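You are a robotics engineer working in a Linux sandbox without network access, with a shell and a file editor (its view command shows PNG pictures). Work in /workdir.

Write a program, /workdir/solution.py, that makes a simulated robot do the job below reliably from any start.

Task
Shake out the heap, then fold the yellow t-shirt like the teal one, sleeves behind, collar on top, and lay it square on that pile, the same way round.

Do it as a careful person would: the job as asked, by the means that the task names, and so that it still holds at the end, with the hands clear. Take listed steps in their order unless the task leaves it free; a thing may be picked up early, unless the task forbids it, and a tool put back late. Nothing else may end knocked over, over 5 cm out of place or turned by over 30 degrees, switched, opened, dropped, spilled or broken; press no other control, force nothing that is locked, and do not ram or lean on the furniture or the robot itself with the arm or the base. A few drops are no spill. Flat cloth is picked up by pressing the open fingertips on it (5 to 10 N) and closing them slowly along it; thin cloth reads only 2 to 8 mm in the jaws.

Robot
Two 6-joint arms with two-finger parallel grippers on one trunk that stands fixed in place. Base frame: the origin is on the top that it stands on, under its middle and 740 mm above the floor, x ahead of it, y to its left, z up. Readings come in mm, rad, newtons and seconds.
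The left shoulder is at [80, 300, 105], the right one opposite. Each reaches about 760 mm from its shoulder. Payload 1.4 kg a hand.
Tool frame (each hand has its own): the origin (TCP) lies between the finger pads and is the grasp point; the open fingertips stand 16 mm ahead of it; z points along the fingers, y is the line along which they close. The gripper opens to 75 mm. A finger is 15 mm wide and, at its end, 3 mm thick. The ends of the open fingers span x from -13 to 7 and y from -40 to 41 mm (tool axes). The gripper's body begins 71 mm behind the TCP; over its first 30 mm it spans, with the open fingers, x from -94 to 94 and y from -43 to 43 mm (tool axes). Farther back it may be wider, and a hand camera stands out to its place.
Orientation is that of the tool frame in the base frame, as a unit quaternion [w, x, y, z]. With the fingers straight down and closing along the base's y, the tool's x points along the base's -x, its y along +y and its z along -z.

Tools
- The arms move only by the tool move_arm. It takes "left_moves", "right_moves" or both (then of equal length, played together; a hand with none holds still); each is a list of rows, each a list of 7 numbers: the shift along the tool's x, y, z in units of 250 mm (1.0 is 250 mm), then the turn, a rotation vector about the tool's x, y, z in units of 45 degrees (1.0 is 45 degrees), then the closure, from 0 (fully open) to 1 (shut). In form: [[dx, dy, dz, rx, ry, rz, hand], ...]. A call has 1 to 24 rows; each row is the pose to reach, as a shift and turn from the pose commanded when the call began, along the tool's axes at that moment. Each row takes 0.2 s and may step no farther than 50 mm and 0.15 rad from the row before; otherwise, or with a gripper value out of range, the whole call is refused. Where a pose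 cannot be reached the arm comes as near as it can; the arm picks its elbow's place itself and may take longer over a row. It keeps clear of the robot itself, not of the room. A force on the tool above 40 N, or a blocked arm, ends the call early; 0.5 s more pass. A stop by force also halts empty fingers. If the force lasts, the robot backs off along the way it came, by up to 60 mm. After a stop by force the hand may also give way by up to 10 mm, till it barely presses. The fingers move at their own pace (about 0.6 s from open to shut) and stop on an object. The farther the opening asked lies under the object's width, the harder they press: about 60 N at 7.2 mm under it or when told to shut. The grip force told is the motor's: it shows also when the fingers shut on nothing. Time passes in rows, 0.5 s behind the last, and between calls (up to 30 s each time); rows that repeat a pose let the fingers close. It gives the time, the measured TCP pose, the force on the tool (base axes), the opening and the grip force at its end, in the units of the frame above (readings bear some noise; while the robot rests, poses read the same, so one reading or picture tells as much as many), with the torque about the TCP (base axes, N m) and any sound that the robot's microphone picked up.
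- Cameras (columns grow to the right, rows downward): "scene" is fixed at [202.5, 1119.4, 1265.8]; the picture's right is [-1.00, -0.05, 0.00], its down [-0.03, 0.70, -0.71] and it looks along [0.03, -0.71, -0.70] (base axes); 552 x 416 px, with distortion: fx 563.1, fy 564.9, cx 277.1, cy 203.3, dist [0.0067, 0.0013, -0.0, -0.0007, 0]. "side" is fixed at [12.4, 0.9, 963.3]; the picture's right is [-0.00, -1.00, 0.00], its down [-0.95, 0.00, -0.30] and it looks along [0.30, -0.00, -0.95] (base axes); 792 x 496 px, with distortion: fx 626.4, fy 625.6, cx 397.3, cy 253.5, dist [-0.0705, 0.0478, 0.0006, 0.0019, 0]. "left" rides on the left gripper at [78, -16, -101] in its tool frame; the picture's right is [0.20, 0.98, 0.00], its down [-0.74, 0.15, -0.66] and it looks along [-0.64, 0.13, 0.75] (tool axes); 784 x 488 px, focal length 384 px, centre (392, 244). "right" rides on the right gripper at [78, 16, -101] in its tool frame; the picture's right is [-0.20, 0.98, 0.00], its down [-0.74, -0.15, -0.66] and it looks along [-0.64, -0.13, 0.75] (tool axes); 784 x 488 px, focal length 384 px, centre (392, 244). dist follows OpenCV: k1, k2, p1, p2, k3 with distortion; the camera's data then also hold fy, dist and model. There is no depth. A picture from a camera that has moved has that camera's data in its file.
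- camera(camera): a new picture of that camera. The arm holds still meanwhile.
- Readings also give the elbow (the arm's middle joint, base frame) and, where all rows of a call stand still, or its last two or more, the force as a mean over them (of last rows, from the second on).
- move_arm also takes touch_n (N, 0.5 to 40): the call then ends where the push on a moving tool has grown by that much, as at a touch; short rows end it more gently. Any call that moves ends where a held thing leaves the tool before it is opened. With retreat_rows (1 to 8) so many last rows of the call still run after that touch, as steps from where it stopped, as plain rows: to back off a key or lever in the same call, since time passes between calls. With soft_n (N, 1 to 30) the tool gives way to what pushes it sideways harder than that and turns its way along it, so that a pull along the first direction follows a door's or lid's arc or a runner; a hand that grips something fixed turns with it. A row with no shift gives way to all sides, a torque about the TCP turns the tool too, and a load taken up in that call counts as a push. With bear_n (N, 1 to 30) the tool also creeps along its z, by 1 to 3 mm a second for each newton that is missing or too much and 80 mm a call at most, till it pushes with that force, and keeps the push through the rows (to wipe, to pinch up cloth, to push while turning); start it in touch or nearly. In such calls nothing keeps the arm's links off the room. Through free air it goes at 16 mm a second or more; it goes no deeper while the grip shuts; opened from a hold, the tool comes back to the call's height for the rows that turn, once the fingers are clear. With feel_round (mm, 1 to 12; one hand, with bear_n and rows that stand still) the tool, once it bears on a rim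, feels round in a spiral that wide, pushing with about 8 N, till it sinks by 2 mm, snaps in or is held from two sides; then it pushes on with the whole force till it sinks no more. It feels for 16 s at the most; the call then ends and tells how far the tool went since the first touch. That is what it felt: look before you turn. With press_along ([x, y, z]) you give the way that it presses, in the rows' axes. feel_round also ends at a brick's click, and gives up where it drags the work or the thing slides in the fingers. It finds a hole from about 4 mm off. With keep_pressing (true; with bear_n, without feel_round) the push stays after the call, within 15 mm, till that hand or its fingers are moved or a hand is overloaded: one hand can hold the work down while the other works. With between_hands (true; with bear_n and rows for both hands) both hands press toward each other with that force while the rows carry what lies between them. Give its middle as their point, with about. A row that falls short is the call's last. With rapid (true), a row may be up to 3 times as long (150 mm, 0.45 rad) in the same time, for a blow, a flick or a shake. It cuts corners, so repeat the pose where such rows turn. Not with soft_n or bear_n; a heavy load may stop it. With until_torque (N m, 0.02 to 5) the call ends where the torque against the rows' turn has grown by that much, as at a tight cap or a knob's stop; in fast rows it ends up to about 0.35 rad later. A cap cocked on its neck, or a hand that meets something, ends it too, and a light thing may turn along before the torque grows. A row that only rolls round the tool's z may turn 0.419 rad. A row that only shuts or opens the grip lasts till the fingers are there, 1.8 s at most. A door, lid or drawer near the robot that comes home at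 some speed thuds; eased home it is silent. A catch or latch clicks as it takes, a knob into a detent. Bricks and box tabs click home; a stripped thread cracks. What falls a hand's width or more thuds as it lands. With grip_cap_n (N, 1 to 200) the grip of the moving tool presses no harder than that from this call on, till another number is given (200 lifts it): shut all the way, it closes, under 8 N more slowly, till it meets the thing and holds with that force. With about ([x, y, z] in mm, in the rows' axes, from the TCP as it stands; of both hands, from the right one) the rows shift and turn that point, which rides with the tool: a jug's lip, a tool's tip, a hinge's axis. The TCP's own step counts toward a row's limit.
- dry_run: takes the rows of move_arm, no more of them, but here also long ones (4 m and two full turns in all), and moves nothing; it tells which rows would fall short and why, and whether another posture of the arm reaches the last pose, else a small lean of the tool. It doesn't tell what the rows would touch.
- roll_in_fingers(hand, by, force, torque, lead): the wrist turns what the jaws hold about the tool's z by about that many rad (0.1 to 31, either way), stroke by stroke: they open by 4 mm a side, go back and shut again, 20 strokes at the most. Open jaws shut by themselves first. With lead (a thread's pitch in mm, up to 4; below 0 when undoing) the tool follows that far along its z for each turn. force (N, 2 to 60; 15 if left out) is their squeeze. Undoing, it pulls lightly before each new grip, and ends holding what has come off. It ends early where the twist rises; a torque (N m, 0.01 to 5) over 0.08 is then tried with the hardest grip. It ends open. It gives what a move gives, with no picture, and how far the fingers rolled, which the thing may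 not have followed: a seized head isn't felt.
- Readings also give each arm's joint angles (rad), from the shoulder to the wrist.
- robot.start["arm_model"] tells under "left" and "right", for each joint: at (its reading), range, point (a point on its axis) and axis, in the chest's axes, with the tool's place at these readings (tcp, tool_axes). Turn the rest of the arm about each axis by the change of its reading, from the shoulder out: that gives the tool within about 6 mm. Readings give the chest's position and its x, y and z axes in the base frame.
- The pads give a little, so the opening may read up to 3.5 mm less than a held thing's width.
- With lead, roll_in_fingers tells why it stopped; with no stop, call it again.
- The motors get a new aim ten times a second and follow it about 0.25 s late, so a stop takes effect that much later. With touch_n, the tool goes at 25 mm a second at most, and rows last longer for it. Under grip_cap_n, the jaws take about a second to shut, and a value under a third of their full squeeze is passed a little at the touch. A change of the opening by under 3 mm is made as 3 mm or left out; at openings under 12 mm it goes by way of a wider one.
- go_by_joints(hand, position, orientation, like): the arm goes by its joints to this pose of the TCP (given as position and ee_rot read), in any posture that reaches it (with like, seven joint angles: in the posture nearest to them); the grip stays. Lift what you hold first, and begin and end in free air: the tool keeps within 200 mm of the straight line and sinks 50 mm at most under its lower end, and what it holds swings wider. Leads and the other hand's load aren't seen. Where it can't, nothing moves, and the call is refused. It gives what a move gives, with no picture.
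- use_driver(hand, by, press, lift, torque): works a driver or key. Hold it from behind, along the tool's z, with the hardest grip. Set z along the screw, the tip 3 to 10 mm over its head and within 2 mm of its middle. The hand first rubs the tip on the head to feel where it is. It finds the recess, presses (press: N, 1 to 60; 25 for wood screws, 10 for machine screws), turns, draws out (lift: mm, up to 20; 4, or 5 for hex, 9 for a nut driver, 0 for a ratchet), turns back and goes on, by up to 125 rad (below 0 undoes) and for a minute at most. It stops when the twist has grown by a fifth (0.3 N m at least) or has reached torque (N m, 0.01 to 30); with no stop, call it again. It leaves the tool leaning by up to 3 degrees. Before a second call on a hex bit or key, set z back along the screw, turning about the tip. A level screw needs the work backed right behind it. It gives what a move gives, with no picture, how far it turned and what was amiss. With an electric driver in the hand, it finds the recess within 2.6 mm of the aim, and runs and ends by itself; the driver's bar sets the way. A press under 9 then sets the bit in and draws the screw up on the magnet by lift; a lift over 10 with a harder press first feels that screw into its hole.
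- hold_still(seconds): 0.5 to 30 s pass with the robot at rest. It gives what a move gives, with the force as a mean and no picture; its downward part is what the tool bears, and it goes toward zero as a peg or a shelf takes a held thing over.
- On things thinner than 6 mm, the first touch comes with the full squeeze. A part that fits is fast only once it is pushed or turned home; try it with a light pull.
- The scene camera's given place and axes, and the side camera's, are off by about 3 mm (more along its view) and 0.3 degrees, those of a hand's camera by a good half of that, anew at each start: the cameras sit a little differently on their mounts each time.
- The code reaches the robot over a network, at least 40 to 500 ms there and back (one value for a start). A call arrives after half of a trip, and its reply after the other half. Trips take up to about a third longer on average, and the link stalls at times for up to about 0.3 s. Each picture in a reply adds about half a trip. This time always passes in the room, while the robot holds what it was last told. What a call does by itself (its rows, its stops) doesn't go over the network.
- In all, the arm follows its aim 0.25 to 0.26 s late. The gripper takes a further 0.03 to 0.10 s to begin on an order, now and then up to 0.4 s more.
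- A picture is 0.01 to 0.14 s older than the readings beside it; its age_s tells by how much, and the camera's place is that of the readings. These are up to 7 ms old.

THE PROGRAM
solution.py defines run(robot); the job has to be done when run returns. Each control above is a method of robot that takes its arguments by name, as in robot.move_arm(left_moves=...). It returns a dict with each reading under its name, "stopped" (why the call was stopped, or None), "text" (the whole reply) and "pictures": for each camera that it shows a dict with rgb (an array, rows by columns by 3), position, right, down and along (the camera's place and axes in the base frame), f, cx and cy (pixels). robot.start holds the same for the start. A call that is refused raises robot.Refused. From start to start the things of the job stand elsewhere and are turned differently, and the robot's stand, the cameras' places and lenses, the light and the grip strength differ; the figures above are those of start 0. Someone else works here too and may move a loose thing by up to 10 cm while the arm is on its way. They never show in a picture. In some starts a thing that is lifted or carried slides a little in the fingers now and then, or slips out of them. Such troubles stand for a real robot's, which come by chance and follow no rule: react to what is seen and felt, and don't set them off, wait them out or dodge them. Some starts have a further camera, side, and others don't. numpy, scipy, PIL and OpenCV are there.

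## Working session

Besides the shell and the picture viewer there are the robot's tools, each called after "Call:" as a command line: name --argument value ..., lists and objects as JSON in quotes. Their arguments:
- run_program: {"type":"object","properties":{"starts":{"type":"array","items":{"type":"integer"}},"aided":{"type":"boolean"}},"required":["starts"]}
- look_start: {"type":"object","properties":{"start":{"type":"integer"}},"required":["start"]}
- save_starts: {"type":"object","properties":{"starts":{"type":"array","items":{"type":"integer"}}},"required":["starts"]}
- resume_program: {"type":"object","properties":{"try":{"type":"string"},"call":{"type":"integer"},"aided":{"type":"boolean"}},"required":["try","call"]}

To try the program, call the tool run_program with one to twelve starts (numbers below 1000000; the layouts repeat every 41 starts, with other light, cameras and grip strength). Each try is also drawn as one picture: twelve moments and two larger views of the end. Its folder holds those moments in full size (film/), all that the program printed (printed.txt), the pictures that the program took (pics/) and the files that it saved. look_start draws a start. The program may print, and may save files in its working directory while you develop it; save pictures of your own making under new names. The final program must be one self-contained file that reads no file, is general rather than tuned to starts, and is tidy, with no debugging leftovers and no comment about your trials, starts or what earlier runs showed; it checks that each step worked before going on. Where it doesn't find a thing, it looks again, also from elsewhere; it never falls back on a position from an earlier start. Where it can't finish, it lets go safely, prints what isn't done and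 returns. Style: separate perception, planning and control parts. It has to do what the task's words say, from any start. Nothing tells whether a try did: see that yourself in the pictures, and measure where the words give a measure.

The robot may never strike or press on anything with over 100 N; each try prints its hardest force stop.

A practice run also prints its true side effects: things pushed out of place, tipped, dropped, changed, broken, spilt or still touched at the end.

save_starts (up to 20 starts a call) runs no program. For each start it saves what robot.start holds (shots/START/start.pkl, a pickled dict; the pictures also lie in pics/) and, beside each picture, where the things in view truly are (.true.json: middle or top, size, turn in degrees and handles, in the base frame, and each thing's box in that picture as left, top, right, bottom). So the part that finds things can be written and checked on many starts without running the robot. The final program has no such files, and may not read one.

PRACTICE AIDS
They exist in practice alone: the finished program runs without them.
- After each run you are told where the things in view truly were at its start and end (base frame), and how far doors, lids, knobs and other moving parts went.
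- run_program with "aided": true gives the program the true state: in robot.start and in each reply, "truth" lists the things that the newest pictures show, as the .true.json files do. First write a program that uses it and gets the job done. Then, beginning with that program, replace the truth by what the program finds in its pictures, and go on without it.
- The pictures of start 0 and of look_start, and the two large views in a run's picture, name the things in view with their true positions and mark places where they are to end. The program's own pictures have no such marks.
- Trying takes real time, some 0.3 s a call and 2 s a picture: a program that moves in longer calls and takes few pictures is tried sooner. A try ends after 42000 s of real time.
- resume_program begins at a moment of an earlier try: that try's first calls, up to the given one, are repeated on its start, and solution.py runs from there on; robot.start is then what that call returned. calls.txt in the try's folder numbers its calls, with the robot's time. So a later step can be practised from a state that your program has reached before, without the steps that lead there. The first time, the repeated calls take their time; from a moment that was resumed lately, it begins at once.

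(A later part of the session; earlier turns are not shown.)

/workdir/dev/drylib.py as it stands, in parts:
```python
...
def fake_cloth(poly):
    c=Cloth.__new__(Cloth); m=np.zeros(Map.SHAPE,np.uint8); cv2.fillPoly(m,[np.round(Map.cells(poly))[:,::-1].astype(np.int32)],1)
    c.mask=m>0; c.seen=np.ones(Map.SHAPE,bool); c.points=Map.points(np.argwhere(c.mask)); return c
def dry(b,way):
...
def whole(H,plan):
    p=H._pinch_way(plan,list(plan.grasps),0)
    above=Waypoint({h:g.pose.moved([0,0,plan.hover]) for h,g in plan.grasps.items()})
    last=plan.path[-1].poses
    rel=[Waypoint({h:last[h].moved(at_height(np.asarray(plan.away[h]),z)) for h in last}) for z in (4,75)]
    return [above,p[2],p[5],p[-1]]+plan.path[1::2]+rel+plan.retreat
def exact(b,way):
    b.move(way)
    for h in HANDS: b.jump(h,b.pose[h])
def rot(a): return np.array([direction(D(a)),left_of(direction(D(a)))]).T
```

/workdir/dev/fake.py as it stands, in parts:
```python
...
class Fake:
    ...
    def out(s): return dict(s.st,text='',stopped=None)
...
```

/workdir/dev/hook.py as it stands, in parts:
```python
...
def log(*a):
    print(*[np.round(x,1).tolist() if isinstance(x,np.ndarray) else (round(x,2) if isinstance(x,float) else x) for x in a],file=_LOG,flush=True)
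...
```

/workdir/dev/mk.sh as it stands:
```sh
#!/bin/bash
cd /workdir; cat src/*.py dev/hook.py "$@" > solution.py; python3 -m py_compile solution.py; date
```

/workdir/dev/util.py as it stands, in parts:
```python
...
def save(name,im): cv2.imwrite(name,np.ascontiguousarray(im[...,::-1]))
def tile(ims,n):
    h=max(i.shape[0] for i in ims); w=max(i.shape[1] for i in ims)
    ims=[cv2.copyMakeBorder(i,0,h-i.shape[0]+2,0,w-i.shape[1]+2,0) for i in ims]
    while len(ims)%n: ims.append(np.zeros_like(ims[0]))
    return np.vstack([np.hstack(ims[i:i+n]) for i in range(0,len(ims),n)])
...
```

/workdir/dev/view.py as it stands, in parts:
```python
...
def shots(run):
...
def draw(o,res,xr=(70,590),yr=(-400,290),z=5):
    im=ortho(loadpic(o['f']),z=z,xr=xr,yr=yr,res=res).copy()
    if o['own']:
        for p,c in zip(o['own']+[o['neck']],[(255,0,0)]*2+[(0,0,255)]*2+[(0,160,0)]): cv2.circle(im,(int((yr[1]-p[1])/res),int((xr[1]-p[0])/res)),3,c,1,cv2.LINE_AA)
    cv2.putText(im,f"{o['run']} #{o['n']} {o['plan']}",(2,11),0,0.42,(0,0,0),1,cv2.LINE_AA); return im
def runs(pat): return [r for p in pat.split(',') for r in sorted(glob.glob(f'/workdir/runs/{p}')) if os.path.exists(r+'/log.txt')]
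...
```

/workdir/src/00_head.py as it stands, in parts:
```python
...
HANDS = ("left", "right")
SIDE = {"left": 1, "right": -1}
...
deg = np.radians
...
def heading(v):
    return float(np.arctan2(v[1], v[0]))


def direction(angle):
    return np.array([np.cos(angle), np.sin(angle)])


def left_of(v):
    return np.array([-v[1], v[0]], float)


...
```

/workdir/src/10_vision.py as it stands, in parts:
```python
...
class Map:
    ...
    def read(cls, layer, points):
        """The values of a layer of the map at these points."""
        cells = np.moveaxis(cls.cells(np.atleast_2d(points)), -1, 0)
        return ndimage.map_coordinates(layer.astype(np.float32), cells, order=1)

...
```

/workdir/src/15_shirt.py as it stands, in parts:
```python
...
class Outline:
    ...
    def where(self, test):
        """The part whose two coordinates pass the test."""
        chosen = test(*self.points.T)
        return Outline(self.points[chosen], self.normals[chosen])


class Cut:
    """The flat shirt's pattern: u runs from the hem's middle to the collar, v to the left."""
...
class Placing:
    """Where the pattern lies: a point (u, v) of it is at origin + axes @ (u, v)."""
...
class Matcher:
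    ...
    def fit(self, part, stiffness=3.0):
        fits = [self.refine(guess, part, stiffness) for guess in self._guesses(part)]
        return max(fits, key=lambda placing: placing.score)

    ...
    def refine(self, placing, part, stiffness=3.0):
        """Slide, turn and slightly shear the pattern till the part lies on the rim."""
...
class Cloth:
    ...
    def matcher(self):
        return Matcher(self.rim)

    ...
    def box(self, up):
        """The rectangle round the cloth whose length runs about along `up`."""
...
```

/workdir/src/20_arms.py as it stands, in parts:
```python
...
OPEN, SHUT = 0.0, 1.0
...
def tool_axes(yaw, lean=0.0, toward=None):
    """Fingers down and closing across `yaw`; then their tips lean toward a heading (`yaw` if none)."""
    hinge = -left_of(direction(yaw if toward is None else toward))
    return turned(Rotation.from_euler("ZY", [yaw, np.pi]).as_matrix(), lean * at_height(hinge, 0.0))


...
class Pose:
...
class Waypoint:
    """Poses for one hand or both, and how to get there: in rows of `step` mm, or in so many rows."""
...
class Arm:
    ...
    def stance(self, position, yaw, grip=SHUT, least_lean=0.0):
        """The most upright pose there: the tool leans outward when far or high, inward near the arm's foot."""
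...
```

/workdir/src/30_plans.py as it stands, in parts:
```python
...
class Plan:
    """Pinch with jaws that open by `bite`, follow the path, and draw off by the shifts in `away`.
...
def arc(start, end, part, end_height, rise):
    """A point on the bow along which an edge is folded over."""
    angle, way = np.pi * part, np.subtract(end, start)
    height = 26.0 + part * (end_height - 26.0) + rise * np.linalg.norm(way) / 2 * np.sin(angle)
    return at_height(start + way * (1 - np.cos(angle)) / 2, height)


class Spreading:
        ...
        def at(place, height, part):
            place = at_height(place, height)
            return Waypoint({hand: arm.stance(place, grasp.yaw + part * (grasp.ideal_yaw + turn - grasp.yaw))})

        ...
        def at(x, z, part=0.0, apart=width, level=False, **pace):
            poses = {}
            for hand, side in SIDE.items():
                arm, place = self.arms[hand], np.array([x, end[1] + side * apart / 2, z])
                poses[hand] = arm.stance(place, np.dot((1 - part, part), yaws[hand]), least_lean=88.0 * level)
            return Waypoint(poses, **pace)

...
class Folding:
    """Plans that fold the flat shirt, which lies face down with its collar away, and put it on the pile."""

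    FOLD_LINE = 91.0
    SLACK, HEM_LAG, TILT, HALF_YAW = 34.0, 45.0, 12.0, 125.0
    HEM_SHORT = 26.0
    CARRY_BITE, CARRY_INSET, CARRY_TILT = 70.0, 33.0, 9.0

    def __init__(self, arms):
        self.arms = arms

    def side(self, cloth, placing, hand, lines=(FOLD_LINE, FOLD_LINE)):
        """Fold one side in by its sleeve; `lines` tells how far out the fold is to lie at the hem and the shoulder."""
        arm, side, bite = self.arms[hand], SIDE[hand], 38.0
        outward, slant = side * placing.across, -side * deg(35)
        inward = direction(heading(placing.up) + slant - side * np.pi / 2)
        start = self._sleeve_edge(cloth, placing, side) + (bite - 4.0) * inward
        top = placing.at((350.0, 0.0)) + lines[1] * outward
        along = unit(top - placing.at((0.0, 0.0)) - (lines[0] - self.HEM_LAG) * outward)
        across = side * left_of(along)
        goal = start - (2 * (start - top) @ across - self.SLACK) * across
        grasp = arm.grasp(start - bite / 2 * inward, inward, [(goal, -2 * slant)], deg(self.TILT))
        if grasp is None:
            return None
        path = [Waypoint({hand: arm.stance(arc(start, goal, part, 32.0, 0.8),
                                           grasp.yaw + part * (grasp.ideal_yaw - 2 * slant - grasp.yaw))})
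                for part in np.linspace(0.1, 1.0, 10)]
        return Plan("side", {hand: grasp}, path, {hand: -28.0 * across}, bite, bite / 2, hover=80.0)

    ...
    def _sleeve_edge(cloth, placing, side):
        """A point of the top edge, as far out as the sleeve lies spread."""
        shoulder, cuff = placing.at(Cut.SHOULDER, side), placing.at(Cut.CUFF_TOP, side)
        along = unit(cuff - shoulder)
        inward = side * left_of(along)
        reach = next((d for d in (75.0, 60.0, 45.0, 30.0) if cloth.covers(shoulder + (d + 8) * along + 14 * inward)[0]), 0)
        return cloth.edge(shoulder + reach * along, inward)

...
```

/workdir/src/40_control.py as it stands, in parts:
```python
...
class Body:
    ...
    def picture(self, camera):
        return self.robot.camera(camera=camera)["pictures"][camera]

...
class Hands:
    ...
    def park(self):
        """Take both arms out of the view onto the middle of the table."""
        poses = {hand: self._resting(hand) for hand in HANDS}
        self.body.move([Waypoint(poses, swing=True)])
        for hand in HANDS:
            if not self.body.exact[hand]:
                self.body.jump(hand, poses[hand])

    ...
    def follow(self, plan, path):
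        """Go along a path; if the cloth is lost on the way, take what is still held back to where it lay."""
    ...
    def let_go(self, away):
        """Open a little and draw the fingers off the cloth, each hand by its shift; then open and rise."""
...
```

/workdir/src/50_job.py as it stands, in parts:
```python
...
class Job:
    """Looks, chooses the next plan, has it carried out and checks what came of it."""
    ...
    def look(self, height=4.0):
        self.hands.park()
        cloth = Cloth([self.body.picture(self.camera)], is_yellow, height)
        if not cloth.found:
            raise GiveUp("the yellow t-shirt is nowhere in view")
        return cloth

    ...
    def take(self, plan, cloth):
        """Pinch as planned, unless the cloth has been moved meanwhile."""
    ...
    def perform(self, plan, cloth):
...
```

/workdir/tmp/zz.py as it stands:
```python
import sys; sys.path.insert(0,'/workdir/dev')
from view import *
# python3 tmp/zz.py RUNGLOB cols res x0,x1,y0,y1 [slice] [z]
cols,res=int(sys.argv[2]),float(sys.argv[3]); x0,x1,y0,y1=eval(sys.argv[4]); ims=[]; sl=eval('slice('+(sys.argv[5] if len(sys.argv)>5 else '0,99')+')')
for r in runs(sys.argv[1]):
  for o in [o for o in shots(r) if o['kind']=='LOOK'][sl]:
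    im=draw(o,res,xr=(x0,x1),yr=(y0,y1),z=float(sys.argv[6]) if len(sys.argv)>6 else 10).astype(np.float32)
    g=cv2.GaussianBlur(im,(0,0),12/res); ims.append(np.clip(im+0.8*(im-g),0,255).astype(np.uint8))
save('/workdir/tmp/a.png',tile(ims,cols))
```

```bash
cd /workdir; grep -n "def flap" -A45 runs/025_start25/solution.py | head -120; grep -n "def half" -A40 old/src_020/30_plans.py
```

```text
712:    def flap(self, cloth, placing, hand, end, fold_line=FOLD_LINE):
713-        """Fold one end of a side in, the sleeve's or the hem's, with the arm of that side."""
714-        arm, side, bite = self.arms[hand], SIDE[hand], 34.0
715-        outward, up = side * placing.across, heading(placing.up)
716-        slant = side * deg(10 if end == "hem" else -35)
717-        inward = direction(up + slant - side * np.pi / 2)
718-        if end == "hem":
719-            hem = cloth.edge(placing.at((0.0, Cut.HALF_WIDTH - 35.0), side), placing.up)
720-            edge = cloth.edge(hem + 35.0 * outward + 22.0 * placing.up, inward)
721-        else:
722-            edge = self._sleeve_edge(cloth, placing, side)
723-        start = edge + (bite - 8.0) * inward
724-        flap = (start - placing.at(((start - placing.origin) @ placing.up, 0.0))) @ outward - fold_line
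725-        goal = start - (2 * flap - self.SLACK[end]) * outward
726-        grasp = arm.grasp(start - bite / 2 * inward, inward, [(goal, -2 * slant)], deg(self.TILT[end]))
727-        if grasp is None:
728-            return None
729-        path = [Waypoint({hand: arm.stance(arc(start, goal, part, 32.0, 0.8),
730-                                           grasp.yaw + part * (grasp.ideal_yaw - 2 * slant - grasp.yaw))})
731-                for part in np.linspace(0.2, 1.0, 9)]
732-        return Plan("flap", {hand: grasp}, path, {hand: -28.0 * outward}, bite, bite / 2, hover=80.0)
733-
734-    @staticmethod
735-    def _sleeve_edge(cloth, placing, side):
736-        """A point of the top edge, as far out as the sleeve lies spread."""
737-        shoulder, cuff = placing.at(Cut.SHOULDER, side), placing.at(Cut.CUFF_TOP, side)
738-        along = unit(cuff - shoulder)
739-        inward = side * left_of(along)
740-        reach = next((d for d in (75.0, 60.0, 45.0, 30.0) if cloth.covers(shoulder + (d + 8) * along + 14 * inward)[0]), 0)
741-        return cloth.edge(shoulder + reach * along, inward)
742-
743-    def _side_by_side(self, hand, position, up, grip=SHUT):
744-        """A pose for hands that work close together: the wrists lean apart, and back as far as the reach asks."""
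745-        axes = tool_axes(heading(up) - SIDE[hand] * deg(105), deg(30), heading(up) - SIDE[hand] * np.pi / 2)
746-        for lean in np.arange(0.0, 60.0, 5.0):
747-            pose = Pose(position, turned(axes, -deg(lean) * at_height(left_of(up), 0.0)), grip)
748-            if self.arms[hand].reaches(pose):
749-                break
750-        return pose
751-
752-    def half(self, cloth, strip):
753-        """Fold the hem up to the shoulders, holding both flaps."""
754-        bite, starts, ends, grasps = 42.0, {}, {}, {}
755-        for hand, side in SIDE.items():
756-            across = side * max(strip.width / 2 - 22.0, 58.0)
757-            hem = cloth.edge(strip.at(-strip.length / 2, across), strip.up)
170:    def half(self, cloth, strip):
171-        """Fold the hem up to the shoulders, holding both flaps."""
172-        starts, ends, grasps = {}, {}, {}
173-        for hand, side in SIDE.items():
174-            probe = strip.at(-strip.length / 2, side * 62.0) + np.arange(-30.0, 40.0)[:, None] * strip.up
175-            starts[hand] = probe[np.argmax(cloth.covers(probe))] + 12.0 * strip.up
176-            ends[hand] = strip.at(strip.length / 2 - self.HEM_SHORT - 8.0, side * 62.0)
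177-            grasps[hand] = Grasp(self._side_by_side(hand, at_height(starts[hand], 0.0), strip.up), 0.0, 0.0)
178-        path = [Waypoint({h: self._side_by_side(h, arc(starts[h], ends[h], part, 42.0, 0.62), strip.up) for h in HANDS})
179-                for part in np.linspace(0.0, 1.0, 15)[1:]]
180-        above = [Waypoint({h: self._side_by_side(h, at_height(strip.at(x, SIDE[h] * 110.0), 130.0), strip.up, 0.5)
181-                           for h in HANDS}, swing=True) for x in (-strip.length / 2 + 60.0, strip.length / 2 - 80.0)]
182-        return Plan("half", grasps, path, {h: 22.0 * strip.up for h in HANDS}, 42.0, 80.0, above[:1], above[1:])
183-
184-    def slide(self, packet):
185-        """Waypoints that press on the folded shirt and slide it to where the left hand can take its collar end."""
186-        def at(box, across, height, **pace):
187-            return Waypoint({h: self._side_by_side(h, at_height(box.at(50.0 - box.length / 2, side * across), height),
188-                                                   box.up) for h, side in SIDE.items()}, **pace)
189-
190-        goal = replace(packet, middle=self.PACKET_PLACE, up=direction(deg(-6)))
191-        return [at(packet, 100, 120, swing=True), at(packet, 62, 50), at(packet, 62, 16, rows=2),
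192-                at(goal, 62, 16, step=25.0), at(goal, 62, 60), at(goal, 100, 120)]
193-
194-    def lift(self, packet, floor=0.0):
195-        """Take the folded shirt by its collar end and lift it till it hangs clear of the pile's height."""
196-        arm, length = self.arms["left"], packet.length - self.TAB
197-        line = heading(packet.up) + np.pi / 2
198-        grasp = arm.grasp(packet.at(packet.length / 2 - 22.0), line, [((150.0, 500.0), deg(90) - line % np.pi)], floor)
199-        if grasp is None:
200-            return None
201-        foot, tip = packet.at(-packet.length / 2), floor + TIP_AHEAD + 10.0
202-        places = [at_height(foot + length * np.cos(angle) * packet.up, tip + length * np.sin(angle))
203-                  for angle in deg([20, 45, 70])] + [at_height(foot + 50.0 * packet.up, self._clear_height(packet))]
204-        path = [Waypoint({"left": arm.stance(place, grasp.yaw)}, step=30.0) for place in places]
205-        return Plan("lift", {"left": grasp}, path, {"left": (0.0, 0.0)}, bite=60.0)
206-
207-    def _clear_height(self, packet):
208-        return PILE_HEIGHT + packet.length - self.TAB + TIP_AHEAD + 50.0
209-
210-    def lay(self, lift, packet, pile):
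```

View /workdir/start0/pics/000_side.png

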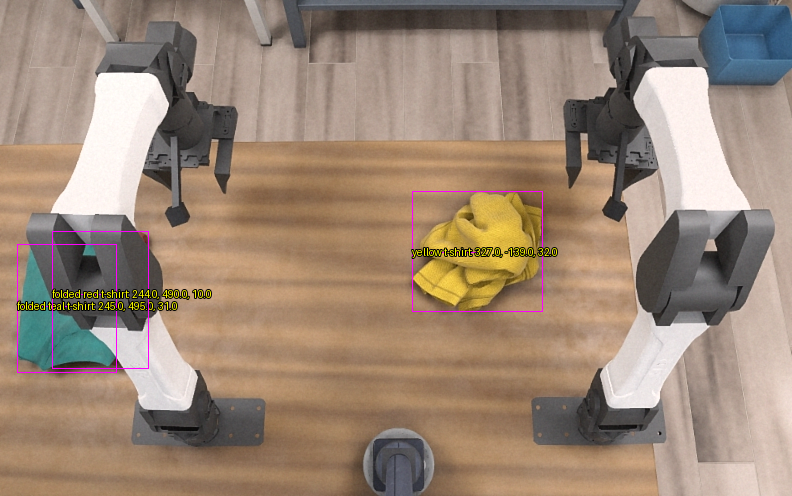

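```bash
cd /workdir; tail -32 runs/025_start25/solution.py; grep -E "PLAN|pinch|follow|profile" runs/025_start25/log.txt | cut -c1-170; python3 tmp/zz.py "024*,025*" 4 1.5 "100,580,-260,260"
```

```text
    c=Cloth.__new__(Cloth); m=np.zeros(Map.SHAPE,np.uint8); cv2.fillPoly(m,[np.round(Map.cells(poly))[:,::-1].astype(np.int32)],1)
    c.mask=m>0; c.seen=np.ones(Map.SHAPE,bool); c.points=Map.points(np.argwhere(c.mask)); return c
def dry(b,way):
    rows=[]; now=dict(b.pose)
    hs=[h for h in HANDS if any(h in w.poses for w in way)]
    for w in way:
        now={h:b.arms[h].nearest(w.poses.get(h,now[h]))[1] for h in hs}; rows.append(now)
    t=b.robot._r.dry_run(**b._moves(rows[:24]))['text']
    m=re.search(r'(left|right) hand would fall short: row ([\d, ]+) \(row \d+: (.*?); short by ([\d.]+)',t)
    bad=[h[0]+str(i+1) for i,w in enumerate(way) for h,p in w.poses.items() if b.arms[h].nearest(p)[2][0]>2 or b.arms[h].nearest(p)[2][1]>0.06]
    return (f"{m[1][0]}{m[2].replace(' ','')}{'A' if 'other' in m[3] else 'B' if 'body' in m[3] else 'R'}{float(m[4]):.0f}" if m else 'ok')+('*'+bad[0] if bad else '')
def whole(H,plan):
    p=H._pinch_way(plan,list(plan.grasps),0)
    above=Waypoint({h:g.pose.moved([0,0,plan.hover]) for h,g in plan.grasps.items()})
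    last=plan.path[-1].poses
    rel=[Waypoint({h:last[h].moved(at_height(np.asarray(plan.away[h]),z)) for h in last}) for z in (4,75)]
    return [above,p[2],p[5],p[-1]]+plan.path[1::2]+rel+plan.retreat
def exact(b,way):
    b.move(way)
    for h in HANDS: b.jump(h,b.pose[h])
def rot(a): return np.array([direction(D(a)),left_of(direction(D(a)))]).T
def _do(job):
    b,H,F=job.body,job.hands,job.folding
    F.TILT={'hem':30.,'sleeve':24.}
    cloth=job.look(); placing=cloth.matcher.fit(Cut.BODY)
    for ends in ((('left','sleeve'),('right','hem')),(('left','hem'),('right','sleeve'))):
        plan=together(*[F.flap(cloth,placing,h,e) for h,e in ends])
        job.perform(plan,cloth); cloth=job.look(8.0)
        placing=cloth.matcher.refine(placing,Cut.BODY.where(lambda u,v:(np.abs(v)<75)|((v>0)&(u<60))|((v<0)&(u>380))))
        log('placing',placing.origin,np.degrees(heading(placing.up)))
    cloth.box(placing.up)
Job.do=_do
PLAN flap True {'left': ([512.0, 193.0], -34, 31), 'right': ([156.0, -135.0], -13, 30)}
pinch True [1.8, 2.2]
follow True [1.8, 1.8]
PLAN flap True {'left': ([178.0, 132.0], 6, 30), 'right': ([464.0, -197.0], 29, 26)}
pinch False [5.8, 0.0]
```

View /workdir/tmp/a.png

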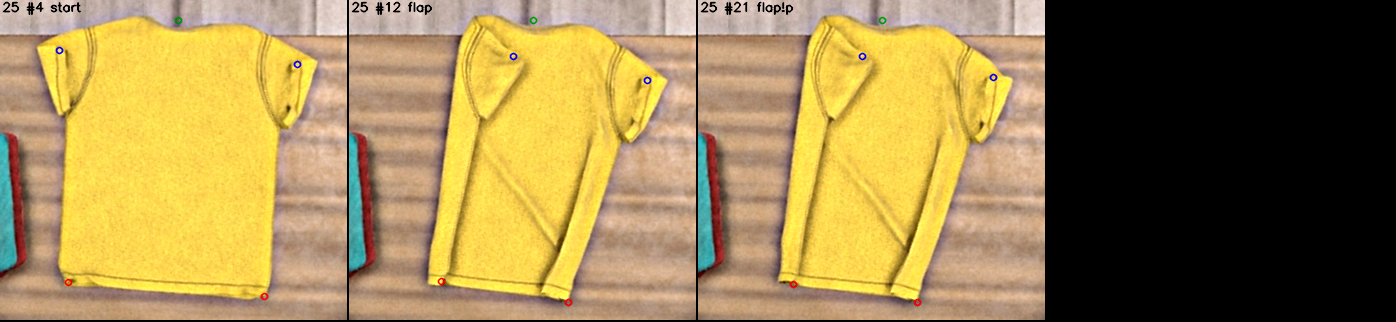

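```bash
cd /workdir; cp -r src old/src_026; python3 - <<'EOF'
import re
p='src/30_plans.py'; s=open(p).read()
a=s.index('    def side(self, cloth'); b=s.index('    @staticmethod\n    def _sleeve_edge')
s=s[:a]+'''    def hem_corners(self, cloth, placing):
        """Fold both corners of the hem in at once, so that neither drags the shirt along."""
        bite, grasps, ways, away = 36.0, {}, [], {}
        for hand, side in SIDE.items():
            outward = side * placing.across
            hem = cloth.edge(placing.at((0.0, Cut.HALF_WIDTH - 35.0), side), placing.up)
            edge = cloth.edge(hem + 35.0 * outward + 24.0 * placing.up, -outward)
            fold = placing.origin + self.FOLD_LINE * outward
            grasps[hand], way = self._flap(hand, edge, side * deg(10), bite, fold, placing.up, self.HEM_SLACK)
            if way is None:
                return None
            ways.append(way)
            away[hand] = -12.0 * outward - 22.0 * placing.up
        path = [Waypoint(dict(zip(HANDS, poses))) for poses in zip(*ways)]
        return Plan("hem corners", grasps, path, away, bite, bite / 2, hover=80.0)

    def sleeve(self, cloth, placing, hand, fold_line=FOLD_LINE):
        """Fold a sleeve in, and with it the rest of that side."""
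        side, bite = SIDE[hand], 38.0
        outward = side * placing.across
        fold = placing.at((350.0, 0.0)) + fold_line * outward
        grasp, way = self._flap(hand, self._sleeve_edge(cloth, placing, side), -side * deg(35), bite, fold, placing.up,
                                self.SLEEVE_SLACK)
        if way is None:
            return None
        return Plan("sleeve", {hand: grasp}, [Waypoint({hand: pose}) for pose in way], {hand: -28.0 * outward},
                    bite, bite / 2, hover=80.0)

    def _flap(self, hand, edge, slant, bite, fold, up, slack):
        """The grasp at an edge that slants against the fold, and the poses that take it over that fold."""
        arm, outward = self.arms[hand], SIDE[hand] * left_of(up)
        inward = direction(heading(-outward) + slant)
        start = edge + (bite - 5.0) * inward
        goal = start - (2 * (start - fold) @ outward - slack) * outward
        grasp = arm.grasp(start - bite / 2 * inward, inward, [(goal, -2 * slant)], deg(self.TILT))
        if grasp is None:
            return None, None
        turn = grasp.ideal_yaw - 2 * slant - grasp.yaw
        return grasp, [arm.stance(arc(start, goal, part, 32.0, self.RISE), grasp.yaw + part * turn)
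                       for part in np.linspace(0.1, 1.0, 10)]

'''+s[b:]
s=s.replace("SLACK, HEM_LAG, TILT, HALF_YAW = 34.0, 45.0, 12.0, 125.0","HEM_SLACK, SLEEVE_SLACK, RISE, TILT, HALF_YAW = 4.0, 28.0, 0.9, 10.0, 125.0")
open(p,'w').write(s)
EOF
cat > dev/e15.py <<'EOF'
def _do(job):
    b,H,F=job.body,job.hands,job.folding
    cloth=job.look(); placing=cloth.matcher.fit(Cut.BODY)
    plan=F.hem_corners(cloth,placing)
    if job.take(plan,cloth):
        b.picture('left'); b.picture('right')
        H.follow(plan,plan.path); b.picture('left'); b.picture('right'); H.let_go(plan.away)
    part=Cut.BODY.where(lambda u,v:(np.abs(v)<75)|(u>380))
    for hand in HANDS:
        cloth=job.look(6.0); placing=cloth.matcher.refine(placing,part)
        job.perform(F.sleeve(cloth,placing,hand),cloth)
        part=Cut.BODY.where(lambda u,v:(np.abs(v)<75)|((u>380)&(v<0)))
    cloth=job.look(8.0); placing=cloth.matcher.refine(placing,Cut.BODY.where(lambda u,v:np.abs(v)<75)); cloth.box(placing.up)
Job.do=_do
EOF
dev/mk.sh dev/e15.py; python3 dev/fake.py 25 023 43 | grep -E "PLAN|Err|Trace|line|Not" | cut -c1-200
```

```text
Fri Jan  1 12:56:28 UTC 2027
PLAN hem corners True {'left': ([178.0, 158.0], 6, 10), 'right': ([159.0, -132.0], -14, 10)}
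PLAN sleeve True {'left': ([515.0, 175.0], -39, 14)}
PLAN sleeve True {'right': ([485.0, -198.0], 31, 10)}
```

Call:
resume_program --try "023_start25" --call 42 --aided true

```text
start 25: the program ran to its end; ended at 158 s after 32 calls; force stops 0; side effects: none; picture: runs/027_start25/film.png
truly, at the start (base frame, mm): yellow t-shirt middle [333.0, -221.0, 32.0], its own corners (two of the hem, then the upper outer ends) [[254.0, -225.0, 1.0], [326.0, -216.0, 1.0], [382.0, -319.0, 1.0], [278.0, -144.0, 1.0]], the middle of its top edge [417.0, -243.0, 5.0], 20% lying open; folded teal t-shirt middle [260.0, 313.0, 31.0], turned 97.0 degrees; folded red t-shirt middle [260.0, 306.0, 10.0], turned 94.0 degrees
truly, at the end (base frame, mm): yellow t-shirt middle [363.0, -6.0, 7.0], its own corners (two of the hem, then the upper outer ends) [[126.0, -142.0, 3.0], [170.0, 169.0, 11.0], [475.0, 3.0, 6.0], [466.0, -64.0, 12.0]], the middle of its top edge [549.0, -8.0, -22.0], 73% lying open; folded teal t-shirt middle [266.0, 324.0, 31.0], turned 92.0 degrees; folded red t-shirt middle [261.0, 313.0, 10.0], turned 92.0 degrees; linen press plug middle [-172.0, 500.0, 220.0], turned -90.0 degrees; iron cord middle [-226.0, 550.0, 176.0]
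The yellow t-shirt lies folded on the pile.
```

```bash
cd /workdir; grep -E "PLAN|pinch|follow|profile|box" runs/027_start25/log.txt | cut -c1-170; ls runs/027_start25/pics | grep png | tr '\n' ' '; python3 tmp/zz.py "027*" 4 1.5 "100,580,-260,260"; cat > tmp/hc.py <<'EOF'
import sys,glob,cv2,numpy as np
# python3 tmp/hc.py RUN cols scale [names...]: hand pictures under tmp/a.png
sys.path.insert(0,'/workdir/dev'); from util import tile
fs=[f for f in sorted(glob.glob(f'/workdir/runs/{sys.argv[1]}/pics/*.png')) if f.endswith(('left.png','right.png')) and '/000_' not in f]
if len(sys.argv)>4: fs=[f for f in fs if any(n in f.split('/')[-1] for n in sys.argv[4:])]
k=float(sys.argv[3]); ims=[cv2.putText(cv2.resize(cv2.imread(f),None,fx=k,fy=k,interpolation=cv2.INTER_AREA),f.split('/')[-1][:-4],(2,12),0,0.45,(255,255,255),1) for f in fs]
cv2.imwrite('/workdir/tmp/b.png',tile(ims,int(sys.argv[2])))
EOF
python3 tmp/hc.py "027*" 4 0.45
```

```text
PLAN hem corners True {'left': ([178.0, 159.0], 7, 10), 'right': ([158.0, -131.0], -13, 10)}
pinch True [2.2, 2.9]
follow False [2.2, 2.9]
profile [135.5, 18.8] -4 [(150, -136), (155, -133), (158, -142), (198, -194), (172, -159)]
PLAN sleeve True {'left': ([495.0, 186.0], -38, 14)}
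pinch True [3.2]
follow True [3.2]
profile [139.4, 4.8] -6 [(173, -121), (155, -115), (136, -120), (127, -168), (122, -135)]
PLAN sleeve True {'right': ([466.0, -191.0], 29, 10)}
pinch True [2.9]
follow True [3.2]
profile [137.2, -14.5] -4 [(190, -125), (173, -124), (145, -112), (132, -96), (125, -82)]
box mid [343.0, -10.0] up -6 L 407 W 290 over 21
062_side.png 065_side.png 067_left.png 068_right.png 072_left.png 073_right.png 079_side.png 081_side.png 088_side.png 090_side.png 096_side.png 
```

View /workdir/tmp/a.png

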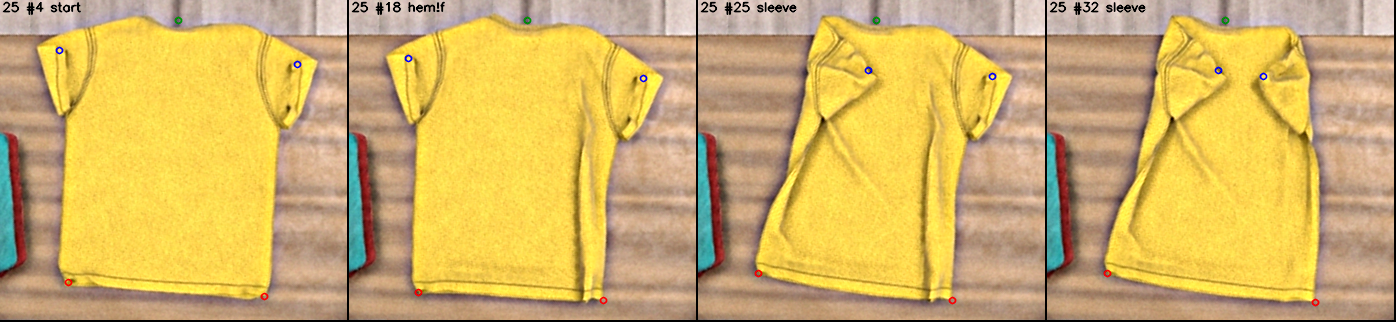

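View /workdir/tmp/b.png

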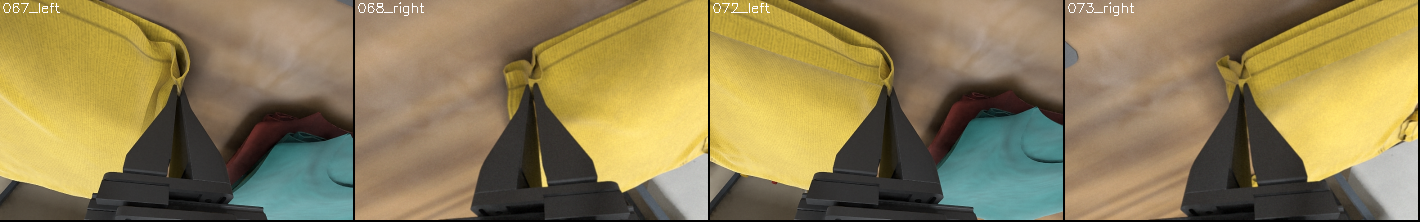

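```bash
cd /workdir; sed -n '/PLAN hem/,/LOOK/p' runs/027_start25/log.txt | cut -c1-330
```

```text
PLAN hem corners True {'left': ([178.0, 159.0], 7, 10), 'right': ([158.0, -131.0], -13, 10)}
#6 t=None cam side open=0.93 top=23.0 own=[[135, -136, 17], [157, 157, 13], [505, 171, 20], [484, -186, 17]] neck=[549, -7, -26]
#7 t=115.0 real 17 move_arm n=13 | l [180, 144, 29] gap 2.2/56 F [0, 0, -1] | r [162, -114, 28] gap 2.9/56 F [0, -2, -2] 
pinch True [2.2, 2.9]
#8 t=None cam left open=0.91 top=30.0 own=[[133, -108, 13], [161, 139, 30], [501, 172, 20], [481, -186, 17]] neck=[550, -6, -23]
#9 t=None cam right open=0.91 top=30.0 own=[[133, -108, 13], [161, 139, 30], [501, 172, 20], [481, -186, 17]] neck=[550, -6, -23]
#10 t=117.2 real 18 move_arm n=11 | l [178, 106, 59] gap 2.2/56 F [-2, 1, -2] | r [165, -69, 58] gap 2.9/56 F [0, -2, 1]  left hand out of reach, approached as far as the arm can: row 7 (row 7: the arm would meet the other arm; short by 9.0 mm and 0.035 rad)
#11 t=118.2 real 8 move_arm n=2 | l [182, 156, 47] gap 2.2/56 F [1, -2, 0] | r [162, -126, 49] gap 2.9/56 F [1, 2, 0] 
follow False [2.2, 2.9]
#12 t=None cam left open=0.86 top=51.0 own=[[134, -117, 18], [164, 149, 49], [493, 171, 20], [463, -182, 17]] neck=[550, -7, -18]
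#13 t=None cam right open=0.86 top=51.0 own=[[134, -117, 18], [164, 149, 49], [493, 171, 20], [463, -182, 17]] neck=[550, -7, -18]
#14 t=120.4 real 9 move_arm n=7 | l [156, 149, 117] gap 31.0/0 F [-1, 1, -1] | r [137, -117, 119] gap 31.7/0 F [1, -2, -1] 
#15 t=123.8 real 2 move_arm n=13 | l [198, 535, 232] gap 31.0/0 F [-2, -2, -3] | r [194, -535, 229] gap 31.7/0 F [-1, 1, -2] 
#16 t=124.6 real 1 go_by_joints n=0 | l [191, 540, 230] gap 31.0/0 F [2, 0, 2] 
#17 t=125.4 real 1 go_by_joints n=0 | r [191, -537, 229] gap 31.7/0 F [2, 0, 1] 
#18 t=None cam side open=0.88 top=29.0 own=[[129, -122, 2], [142, 156, 12], [492, 171, 20], [463, -182, 17]] neck=[550, -7, -17]
LOOK
```

```bash
cd /workdir; cat dev/e12.py | head -40; python3 - <<'EOF'
p='src/30_plans.py'; s=open(p).read()
s=s.replace("bite, grasps, ways, away = 36.0, {}, [], {}","bite, grasps, ways, away = 48.0, {}, [], {}")
s=s.replace("placing.up, self.HEM_SLACK)","placing.up, self.HEM_SLACK, deg(self.HEM_LEAN))")
s=s.replace("side, bite = SIDE[hand], 38.0","side, bite = SIDE[hand], 50.0")
s=s.replace("fold, up, slack):","fold, up, slack, lean=0.0):")
s=s.replace("start = edge + (bite - 5.0) * inward","start = edge + (bite - 15.0) * inward")
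s=s.replace('''        return grasp, [arm.stance(arc(start, goal, part, 32.0, self.RISE), grasp.yaw + part * turn)
                       for part in np.linspace(0.1, 1.0, 10)]
''','''        way = []
        for part in np.linspace(0.1, 1.0, 10):
            place, yaw = arc(start, goal, part, 32.0, self.RISE), grasp.yaw + part * turn
            way.append(Pose(place, tool_axes(yaw, lean * min(2 * part + 0.3, 1.0), heading(-outward)), SHUT) if lean
                       else arm.stance(place, yaw))
        return grasp, way
''')
s=s.replace("    HEM_SHORT = 26.0\n","    HEM_SHORT, HEM_LEAN = 26.0, 28.0\n")
open(p,'w').write(s)
EOF
cat > dev/e16.py <<'EOF'
def _do(job):
    b,H,F=job.body,job.hands,job.folding
    H.park()
    first=True
    for lean in (15,22,30):
      F.HEM_LEAN=lean; out=[]
      for x,y,a in ((135,0,0),(110,0,0),(150,0,0),(125,30,0),(125,-30,0),(120,10,8),(120,-10,-8)):
        P=Placing(np.array([x,y],float),rot(a)); c=fake_cloth(P.at(Cut.WHOLE.points))
        plan=F.hem_corners(c,P)
        if first: exact(b,[whole(H,plan)[0]]); first=False
        out.append(dry(b,whole(H,plan)))
      log('RES lean',lean,out)
Job.do=_do
EOF
dev/mk.sh dev/drylib.py dev/e16.py; python3 dev/fake.py 25 023 43 | grep -E "RES|Err|Trace|line|Not" | cut -c1-200
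```

```text
ONLY='side'
import re
def fake_cloth(poly):
    c=Cloth.__new__(Cloth); m=np.zeros(Map.SHAPE,np.uint8); cv2.fillPoly(m,[np.round(Map.cells(poly))[:,::-1].astype(np.int32)],1)
    c.mask=m>0; c.seen=np.ones(Map.SHAPE,bool); c.points=Map.points(np.argwhere(c.mask)); return c
def dry(b,way):
    rows=[]; now=dict(b.pose)
    hs=[h for h in HANDS if any(h in w.poses for w in way)]
    for w in way:
        now={h:b.arms[h].nearest(w.poses.get(h,now[h]))[1] for h in hs}; rows.append(now)
    t=b.robot._r.dry_run(**b._moves(rows[:24]))['text']
    m=re.search(r'(left|right) hand would fall short: row ([\d, ]+) \(row \d+: (.*?); short by ([\d.]+)',t)
    bad=[h[0]+str(i+1) for i,w in enumerate(way) for h,p in w.poses.items() if b.arms[h].nearest(p)[2][0]>2 or b.arms[h].nearest(p)[2][1]>0.06]
    return (f"{m[1][0]}{m[2].replace(' ','')}{'A' if 'other' in m[3] else 'B' if 'body' in m[3] else 'R'}{float(m[4]):.0f}" if m else 'ok')+('*'+bad[0] if bad else '')
def whole(H,plan):
    p=H._pinch_way(plan,list(plan.grasps),0)
    above=Waypoint({h:g.pose.moved([0,0,plan.hover]) for h,g in plan.grasps.items()})
    last=plan.path[-1].poses
    rel=[Waypoint({h:last[h].moved(at_height(np.asarray(plan.away[h]),z)) for h in last}) for z in (4,75)]
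    return [above,p[2],p[5],p[-1]]+plan.path[1::2]+rel+plan.retreat
def exact(b,way):
    b.move(way)
    for h in HANDS: b.jump(h,b.pose[h])
def rot(a): return np.array([direction(D(a)),left_of(direction(D(a)))]).T
def _do(job):
    b,H,F=job.body,job.hands,job.folding
    for s in (1,-1):
        H.park(); first=True
        for x in (120,135,150):
            out=[]
            for y,a in ((0,0),(20,0),(40,0),(-25,0),(0,6),(0,-6)):
                p=Placing(np.array([x,s*y*1.]),rot(a)); c=fake_cloth(p.at(Cut.WHOLE.points)); plan=F.side(c,p,s)
                if plan is None: out.append('None'); continue
                if first: exact(b,plan.approach); first=False
                out.append(dry(b,whole(H,plan)))
            log('side',s,x,*out)
    if ONLY=='side': return
    H.park(); first=True
    for x in (100,120,140):
        out=[]
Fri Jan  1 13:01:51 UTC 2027
RES lean 15 ['ok', 'ok', 'ok', 'ok', 'ok', 'ok', 'ok']
RES lean 22 ['ok', 'ok', 'ok', 'ok', 'ok', 'ok', 'ok']
RES lean 30 ['ok', 'ok', 'ok', 'ok', 'ok', 'ok', 'ok']
```

Call:
resume_program --try "023_start25" --call 42 --aided true

```text
start 25: the program ran to its end; ended at 115 s after 27 calls; force stops 0; side effects: none; picture: runs/028_start25/film.png
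truly, at the start (base frame, mm): yellow t-shirt middle [333.0, -221.0, 32.0], its own corners (two of the hem, then the upper outer ends) [[254.0, -225.0, 1.0], [326.0, -216.0, 1.0], [382.0, -319.0, 1.0], [278.0, -144.0, 1.0]], the middle of its top edge [417.0, -243.0, 5.0], 20% lying open; folded teal t-shirt middle [260.0, 313.0, 31.0], turned 97.0 degrees; folded red t-shirt middle [260.0, 306.0, 10.0], turned 94.0 degrees
truly, at the end (base frame, mm): yellow t-shirt middle [368.0, 1.0, 3.0], its own corners (two of the hem, then the upper outer ends) [[135.0, -136.0, 17.0], [157.0, 157.0, 13.0], [505.0, 171.0, 20.0], [484.0, -186.0, 17.0]], the middle of its top edge [549.0, -7.0, -26.0], 93% lying open; folded red t-shirt middle [261.0, 313.0, 10.0], turned 92.0 degrees; folded teal t-shirt middle [266.0, 324.0, 31.0], turned 92.0 degrees
The yellow t-shirt lies folded on the pile.
```

```bash
cd /workdir; grep -E "RES|Err|Trace|line|Not" runs/028_start25/log.txt | cut -c1-200
```

```text
RES lean 15 ['l10,11A22', 'l10,11A25', 'l10,11A19', 'l10,11A19', 'l10,11A18', 'l2,10,11B26', 'l10,11A16']
RES lean 22 ['ok', 'ok', 'ok', 'ok', 'ok', 'l2B26', 'r2B27']
RES lean 30 ['ok', 'ok', 'ok', 'ok', 'ok', 'l2B26', 'r2B27']
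```

```bash
cd /workdir; sed -i 's/HEM_SHORT, HEM_LEAN = 26.0, 28.0/HEM_SHORT, HEM_LEAN = 26.0, 24.0/; s/HALF_YAW = 4.0, 28.0, 0.9/HALF_YAW = 4.0, 14.0, 0.9/' src/30_plans.py; dev/mk.sh dev/e15.py
```

```text
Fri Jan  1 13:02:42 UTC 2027
```

Call:
resume_program --try "023_start25" --call 42 --aided true

```text
start 25: the program ran to its end; ended at 159 s after 29 calls; force stops 0; side effects: none; picture: runs/029_start25/film.png
truly, at the start (base frame, mm): yellow t-shirt middle [333.0, -221.0, 32.0], its own corners (two of the hem, then the upper outer ends) [[254.0, -225.0, 1.0], [326.0, -216.0, 1.0], [382.0, -319.0, 1.0], [278.0, -144.0, 1.0]], the middle of its top edge [417.0, -243.0, 5.0], 20% lying open; folded teal t-shirt middle [260.0, 313.0, 31.0], turned 97.0 degrees; folded red t-shirt middle [260.0, 306.0, 10.0], turned 94.0 degrees
truly, at the end (base frame, mm): yellow t-shirt middle [359.0, 3.0, 8.0], its own corners (two of the hem, then the upper outer ends) [[130.0, -62.0, 8.0], [163.0, 169.0, 11.0], [472.0, 0.0, 8.0], [456.0, -17.0, 17.0]], the middle of its top edge [549.0, -10.0, -21.0], 63% lying open; folded teal t-shirt middle [266.0, 324.0, 31.0], turned 92.0 degrees; folded red t-shirt middle [261.0, 313.0, 10.0], turned 92.0 degrees; linen press plug middle [-172.0, 500.0, 220.0], turned -90.0 degrees; iron cord middle [-226.0, 550.0, 176.0]
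The yellow t-shirt lies folded on the pile.
```

```bash
cd /workdir; cat > tmp/r.sh <<'EOF'
#!/bin/bash
# tmp/r.sh N [cols res box]: short log + looks (a.png) + hand pictures below them
cd /workdir; grep -hE "PLAN|pinch|follow|profile|box|reach|force|REFUSED|RES|Error|DROP|MOVED" runs/$1_*/log.txt | sed -e 's/^#.*\]  */ ! /' | cut -c1-170
python3 tmp/zz.py "$1*" ${2:-4} ${3:-1.5} "${4:-100,580,-260,260}" $5
python3 tmp/hc.py "$1*" 4 0.44 2>/dev/null && python3 - <<'P'
import cv2,numpy as np
a,b=cv2.imread('/workdir/tmp/a.png'),cv2.imread('/workdir/tmp/b.png'); w=max(a.shape[1],b.shape[1])
cv2.imwrite('/workdir/tmp/a.png',np.vstack([np.pad(x,((0,0),(0,w-x.shape[1]),(0,0))) for x in (a,b)]))
P
true
EOF
chmod +x tmp/r.sh; tmp/r.sh 029
```

```text
PLAN hem corners True {'left': ([178.0, 163.0], 7, 10), 'right': ([157.0, -135.0], -13, 10)}
pinch True [2.2, 3.2]
follow True [2.2, 3.2]
profile [137.9, 24.0] -5 [(79, -73), (114, -107), (144, -139), (196, -195), (156, -146)]
PLAN sleeve True {'left': ([492.0, 185.0], -39, 14)}
pinch True [3.6]
follow True [4.0]
profile [138.8, 14.5] -5 [(162, -63), (142, -98), (118, -141), (111, -186), (101, -134)]
PLAN sleeve True {'right': ([459.0, -186.0], 30, 10)}
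pinch True [3.2]
follow True [3.2]
profile [139.3, 5.3] -3 [(169, -80), (149, -106), (121, -99), (113, -96), (100, -88)]
box mid [346.0, 9.0] up -10 L 415 W 240 over 13
```

View /workdir/tmp/a.png

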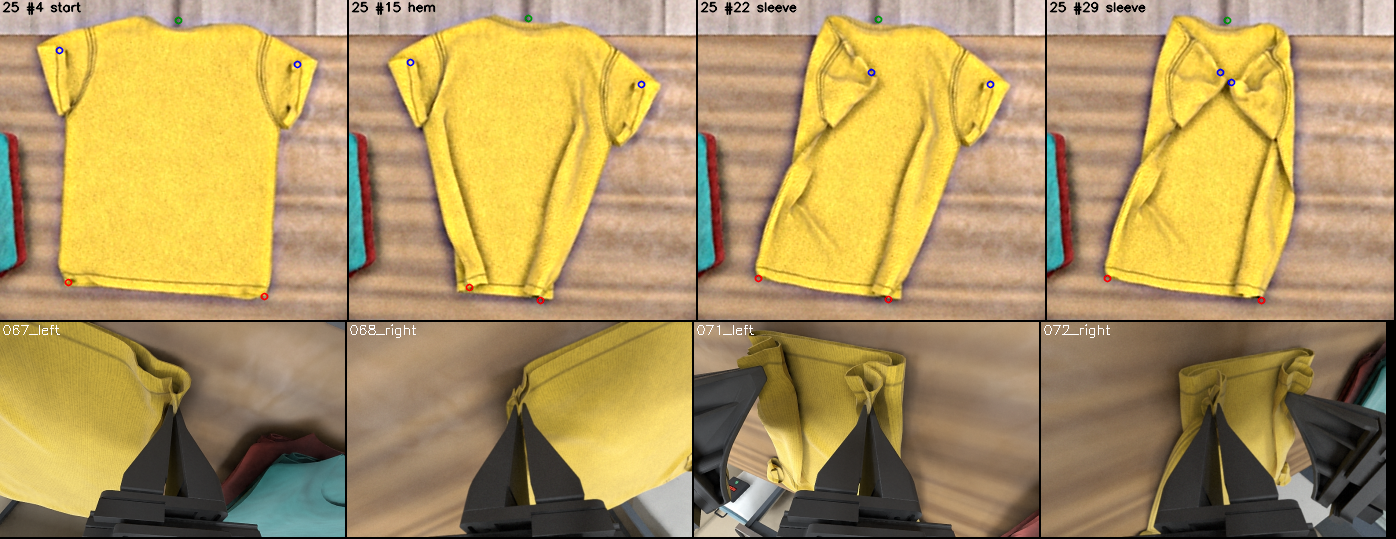

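```bash
cd /workdir; python3 - <<'EOF'
import sys; sys.path.insert(0,'dev')
from view import *
ims=[]
for r in runs('020*,021*,022*,023*'):
    S=[o for o in shots(r) if o['kind']=='LOOK']
    k=[i for i,o in enumerate(S) if o['plan']=='side']
    if len(k)>=2:
        o=S[k[1]]; o['run']=r.split('/')[-1].replace('start',''); ims.append(draw(o,1.8,xr=(90,590),yr=(-190,190)))
print(len(ims)); save('tmp/a.png',tile(ims,7))
EOF
grep -n "def side" -A32 old/src_023/30_plans.py
```

```text
8
123:    def side(self, cloth, placing, side, fold_line=FOLD_LINE):
124-        """Fold one side in: its own arm takes it at the shoulder, the other one reaches over to the hem."""
125-        far, near = HANDS[::side]
126-        bite, outward, up = 38.0, side * placing.across, heading(placing.up)
127-        inward = {near: direction(up - side * deg(42)), far: direction(up - side * deg(125))}
128-        edges = {near: cloth.outermost(placing.at(Cut.HEM_CORNER, side), -inward[near], 30.0),
129-                 far: self._sleeve_edge(cloth, placing, side)}
130-        starts, ends = {}, {}
131-        for hand, role, u in ((near, "near", 25.0), (far, "far", 350.0)):
132-            starts[hand] = edges[hand] + (bite - 2.0) * inward[hand]
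133-            flap = (starts[hand] - placing.at((u, 0.0))) @ outward - fold_line
134-            ends[hand] = starts[hand] - (2 * flap - self.SLACK[role]) * outward
135-        points = {h: starts[h] - bite / 2 * inward[h] for h in HANDS}
136-        grasp = self.arms[far].grasp(points[far], inward[far], [(ends[far], side * deg(65))])
137-        if grasp is None:
138-            return None
139-
140-        def near_pose(position, part):
141-            """The wrist leans back, away from the other arm."""
142-            return Pose(position, tool_axes(up + side * deg(48 - 68 * part), deg(28), up + side * deg(46 + 34 * part)), SHUT)
143-
144-        path = [Waypoint({near: near_pose(arc(starts[near], ends[near], part, 32.0, 0.8), part),
145-                          far: self.arms[far].stance(arc(starts[far], ends[far], part, 34.0, 0.8),
146-                                                     grasp.yaw + part * side * deg(65))})
147-                for part in np.linspace(0.1, 1.0, 10)]
148-        grasps = {far: grasp, near: Grasp(near_pose(at_height(points[near], 0.0), 0.0), inward[near])}
149-        waiting = Pose(np.array([200.0, -side * 50.0, 130.0]), tool_axes(side * deg(45), deg(25)), grip_for(40.0))
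150-        clear = self.arms[far].stance(at_height(starts[far] + 50.0 * outward, 130.0), up, grip_for(40.0))
151-        aside = [Waypoint({near: waiting, far: clear}, swing=True)]
152-        return Plan("side", grasps, path, {h: -28.0 * outward for h in HANDS}, bite, bite / 2, hover=70.0,
153-                    approach=aside, retreat=aside)
154-
155-    @staticmethod
```

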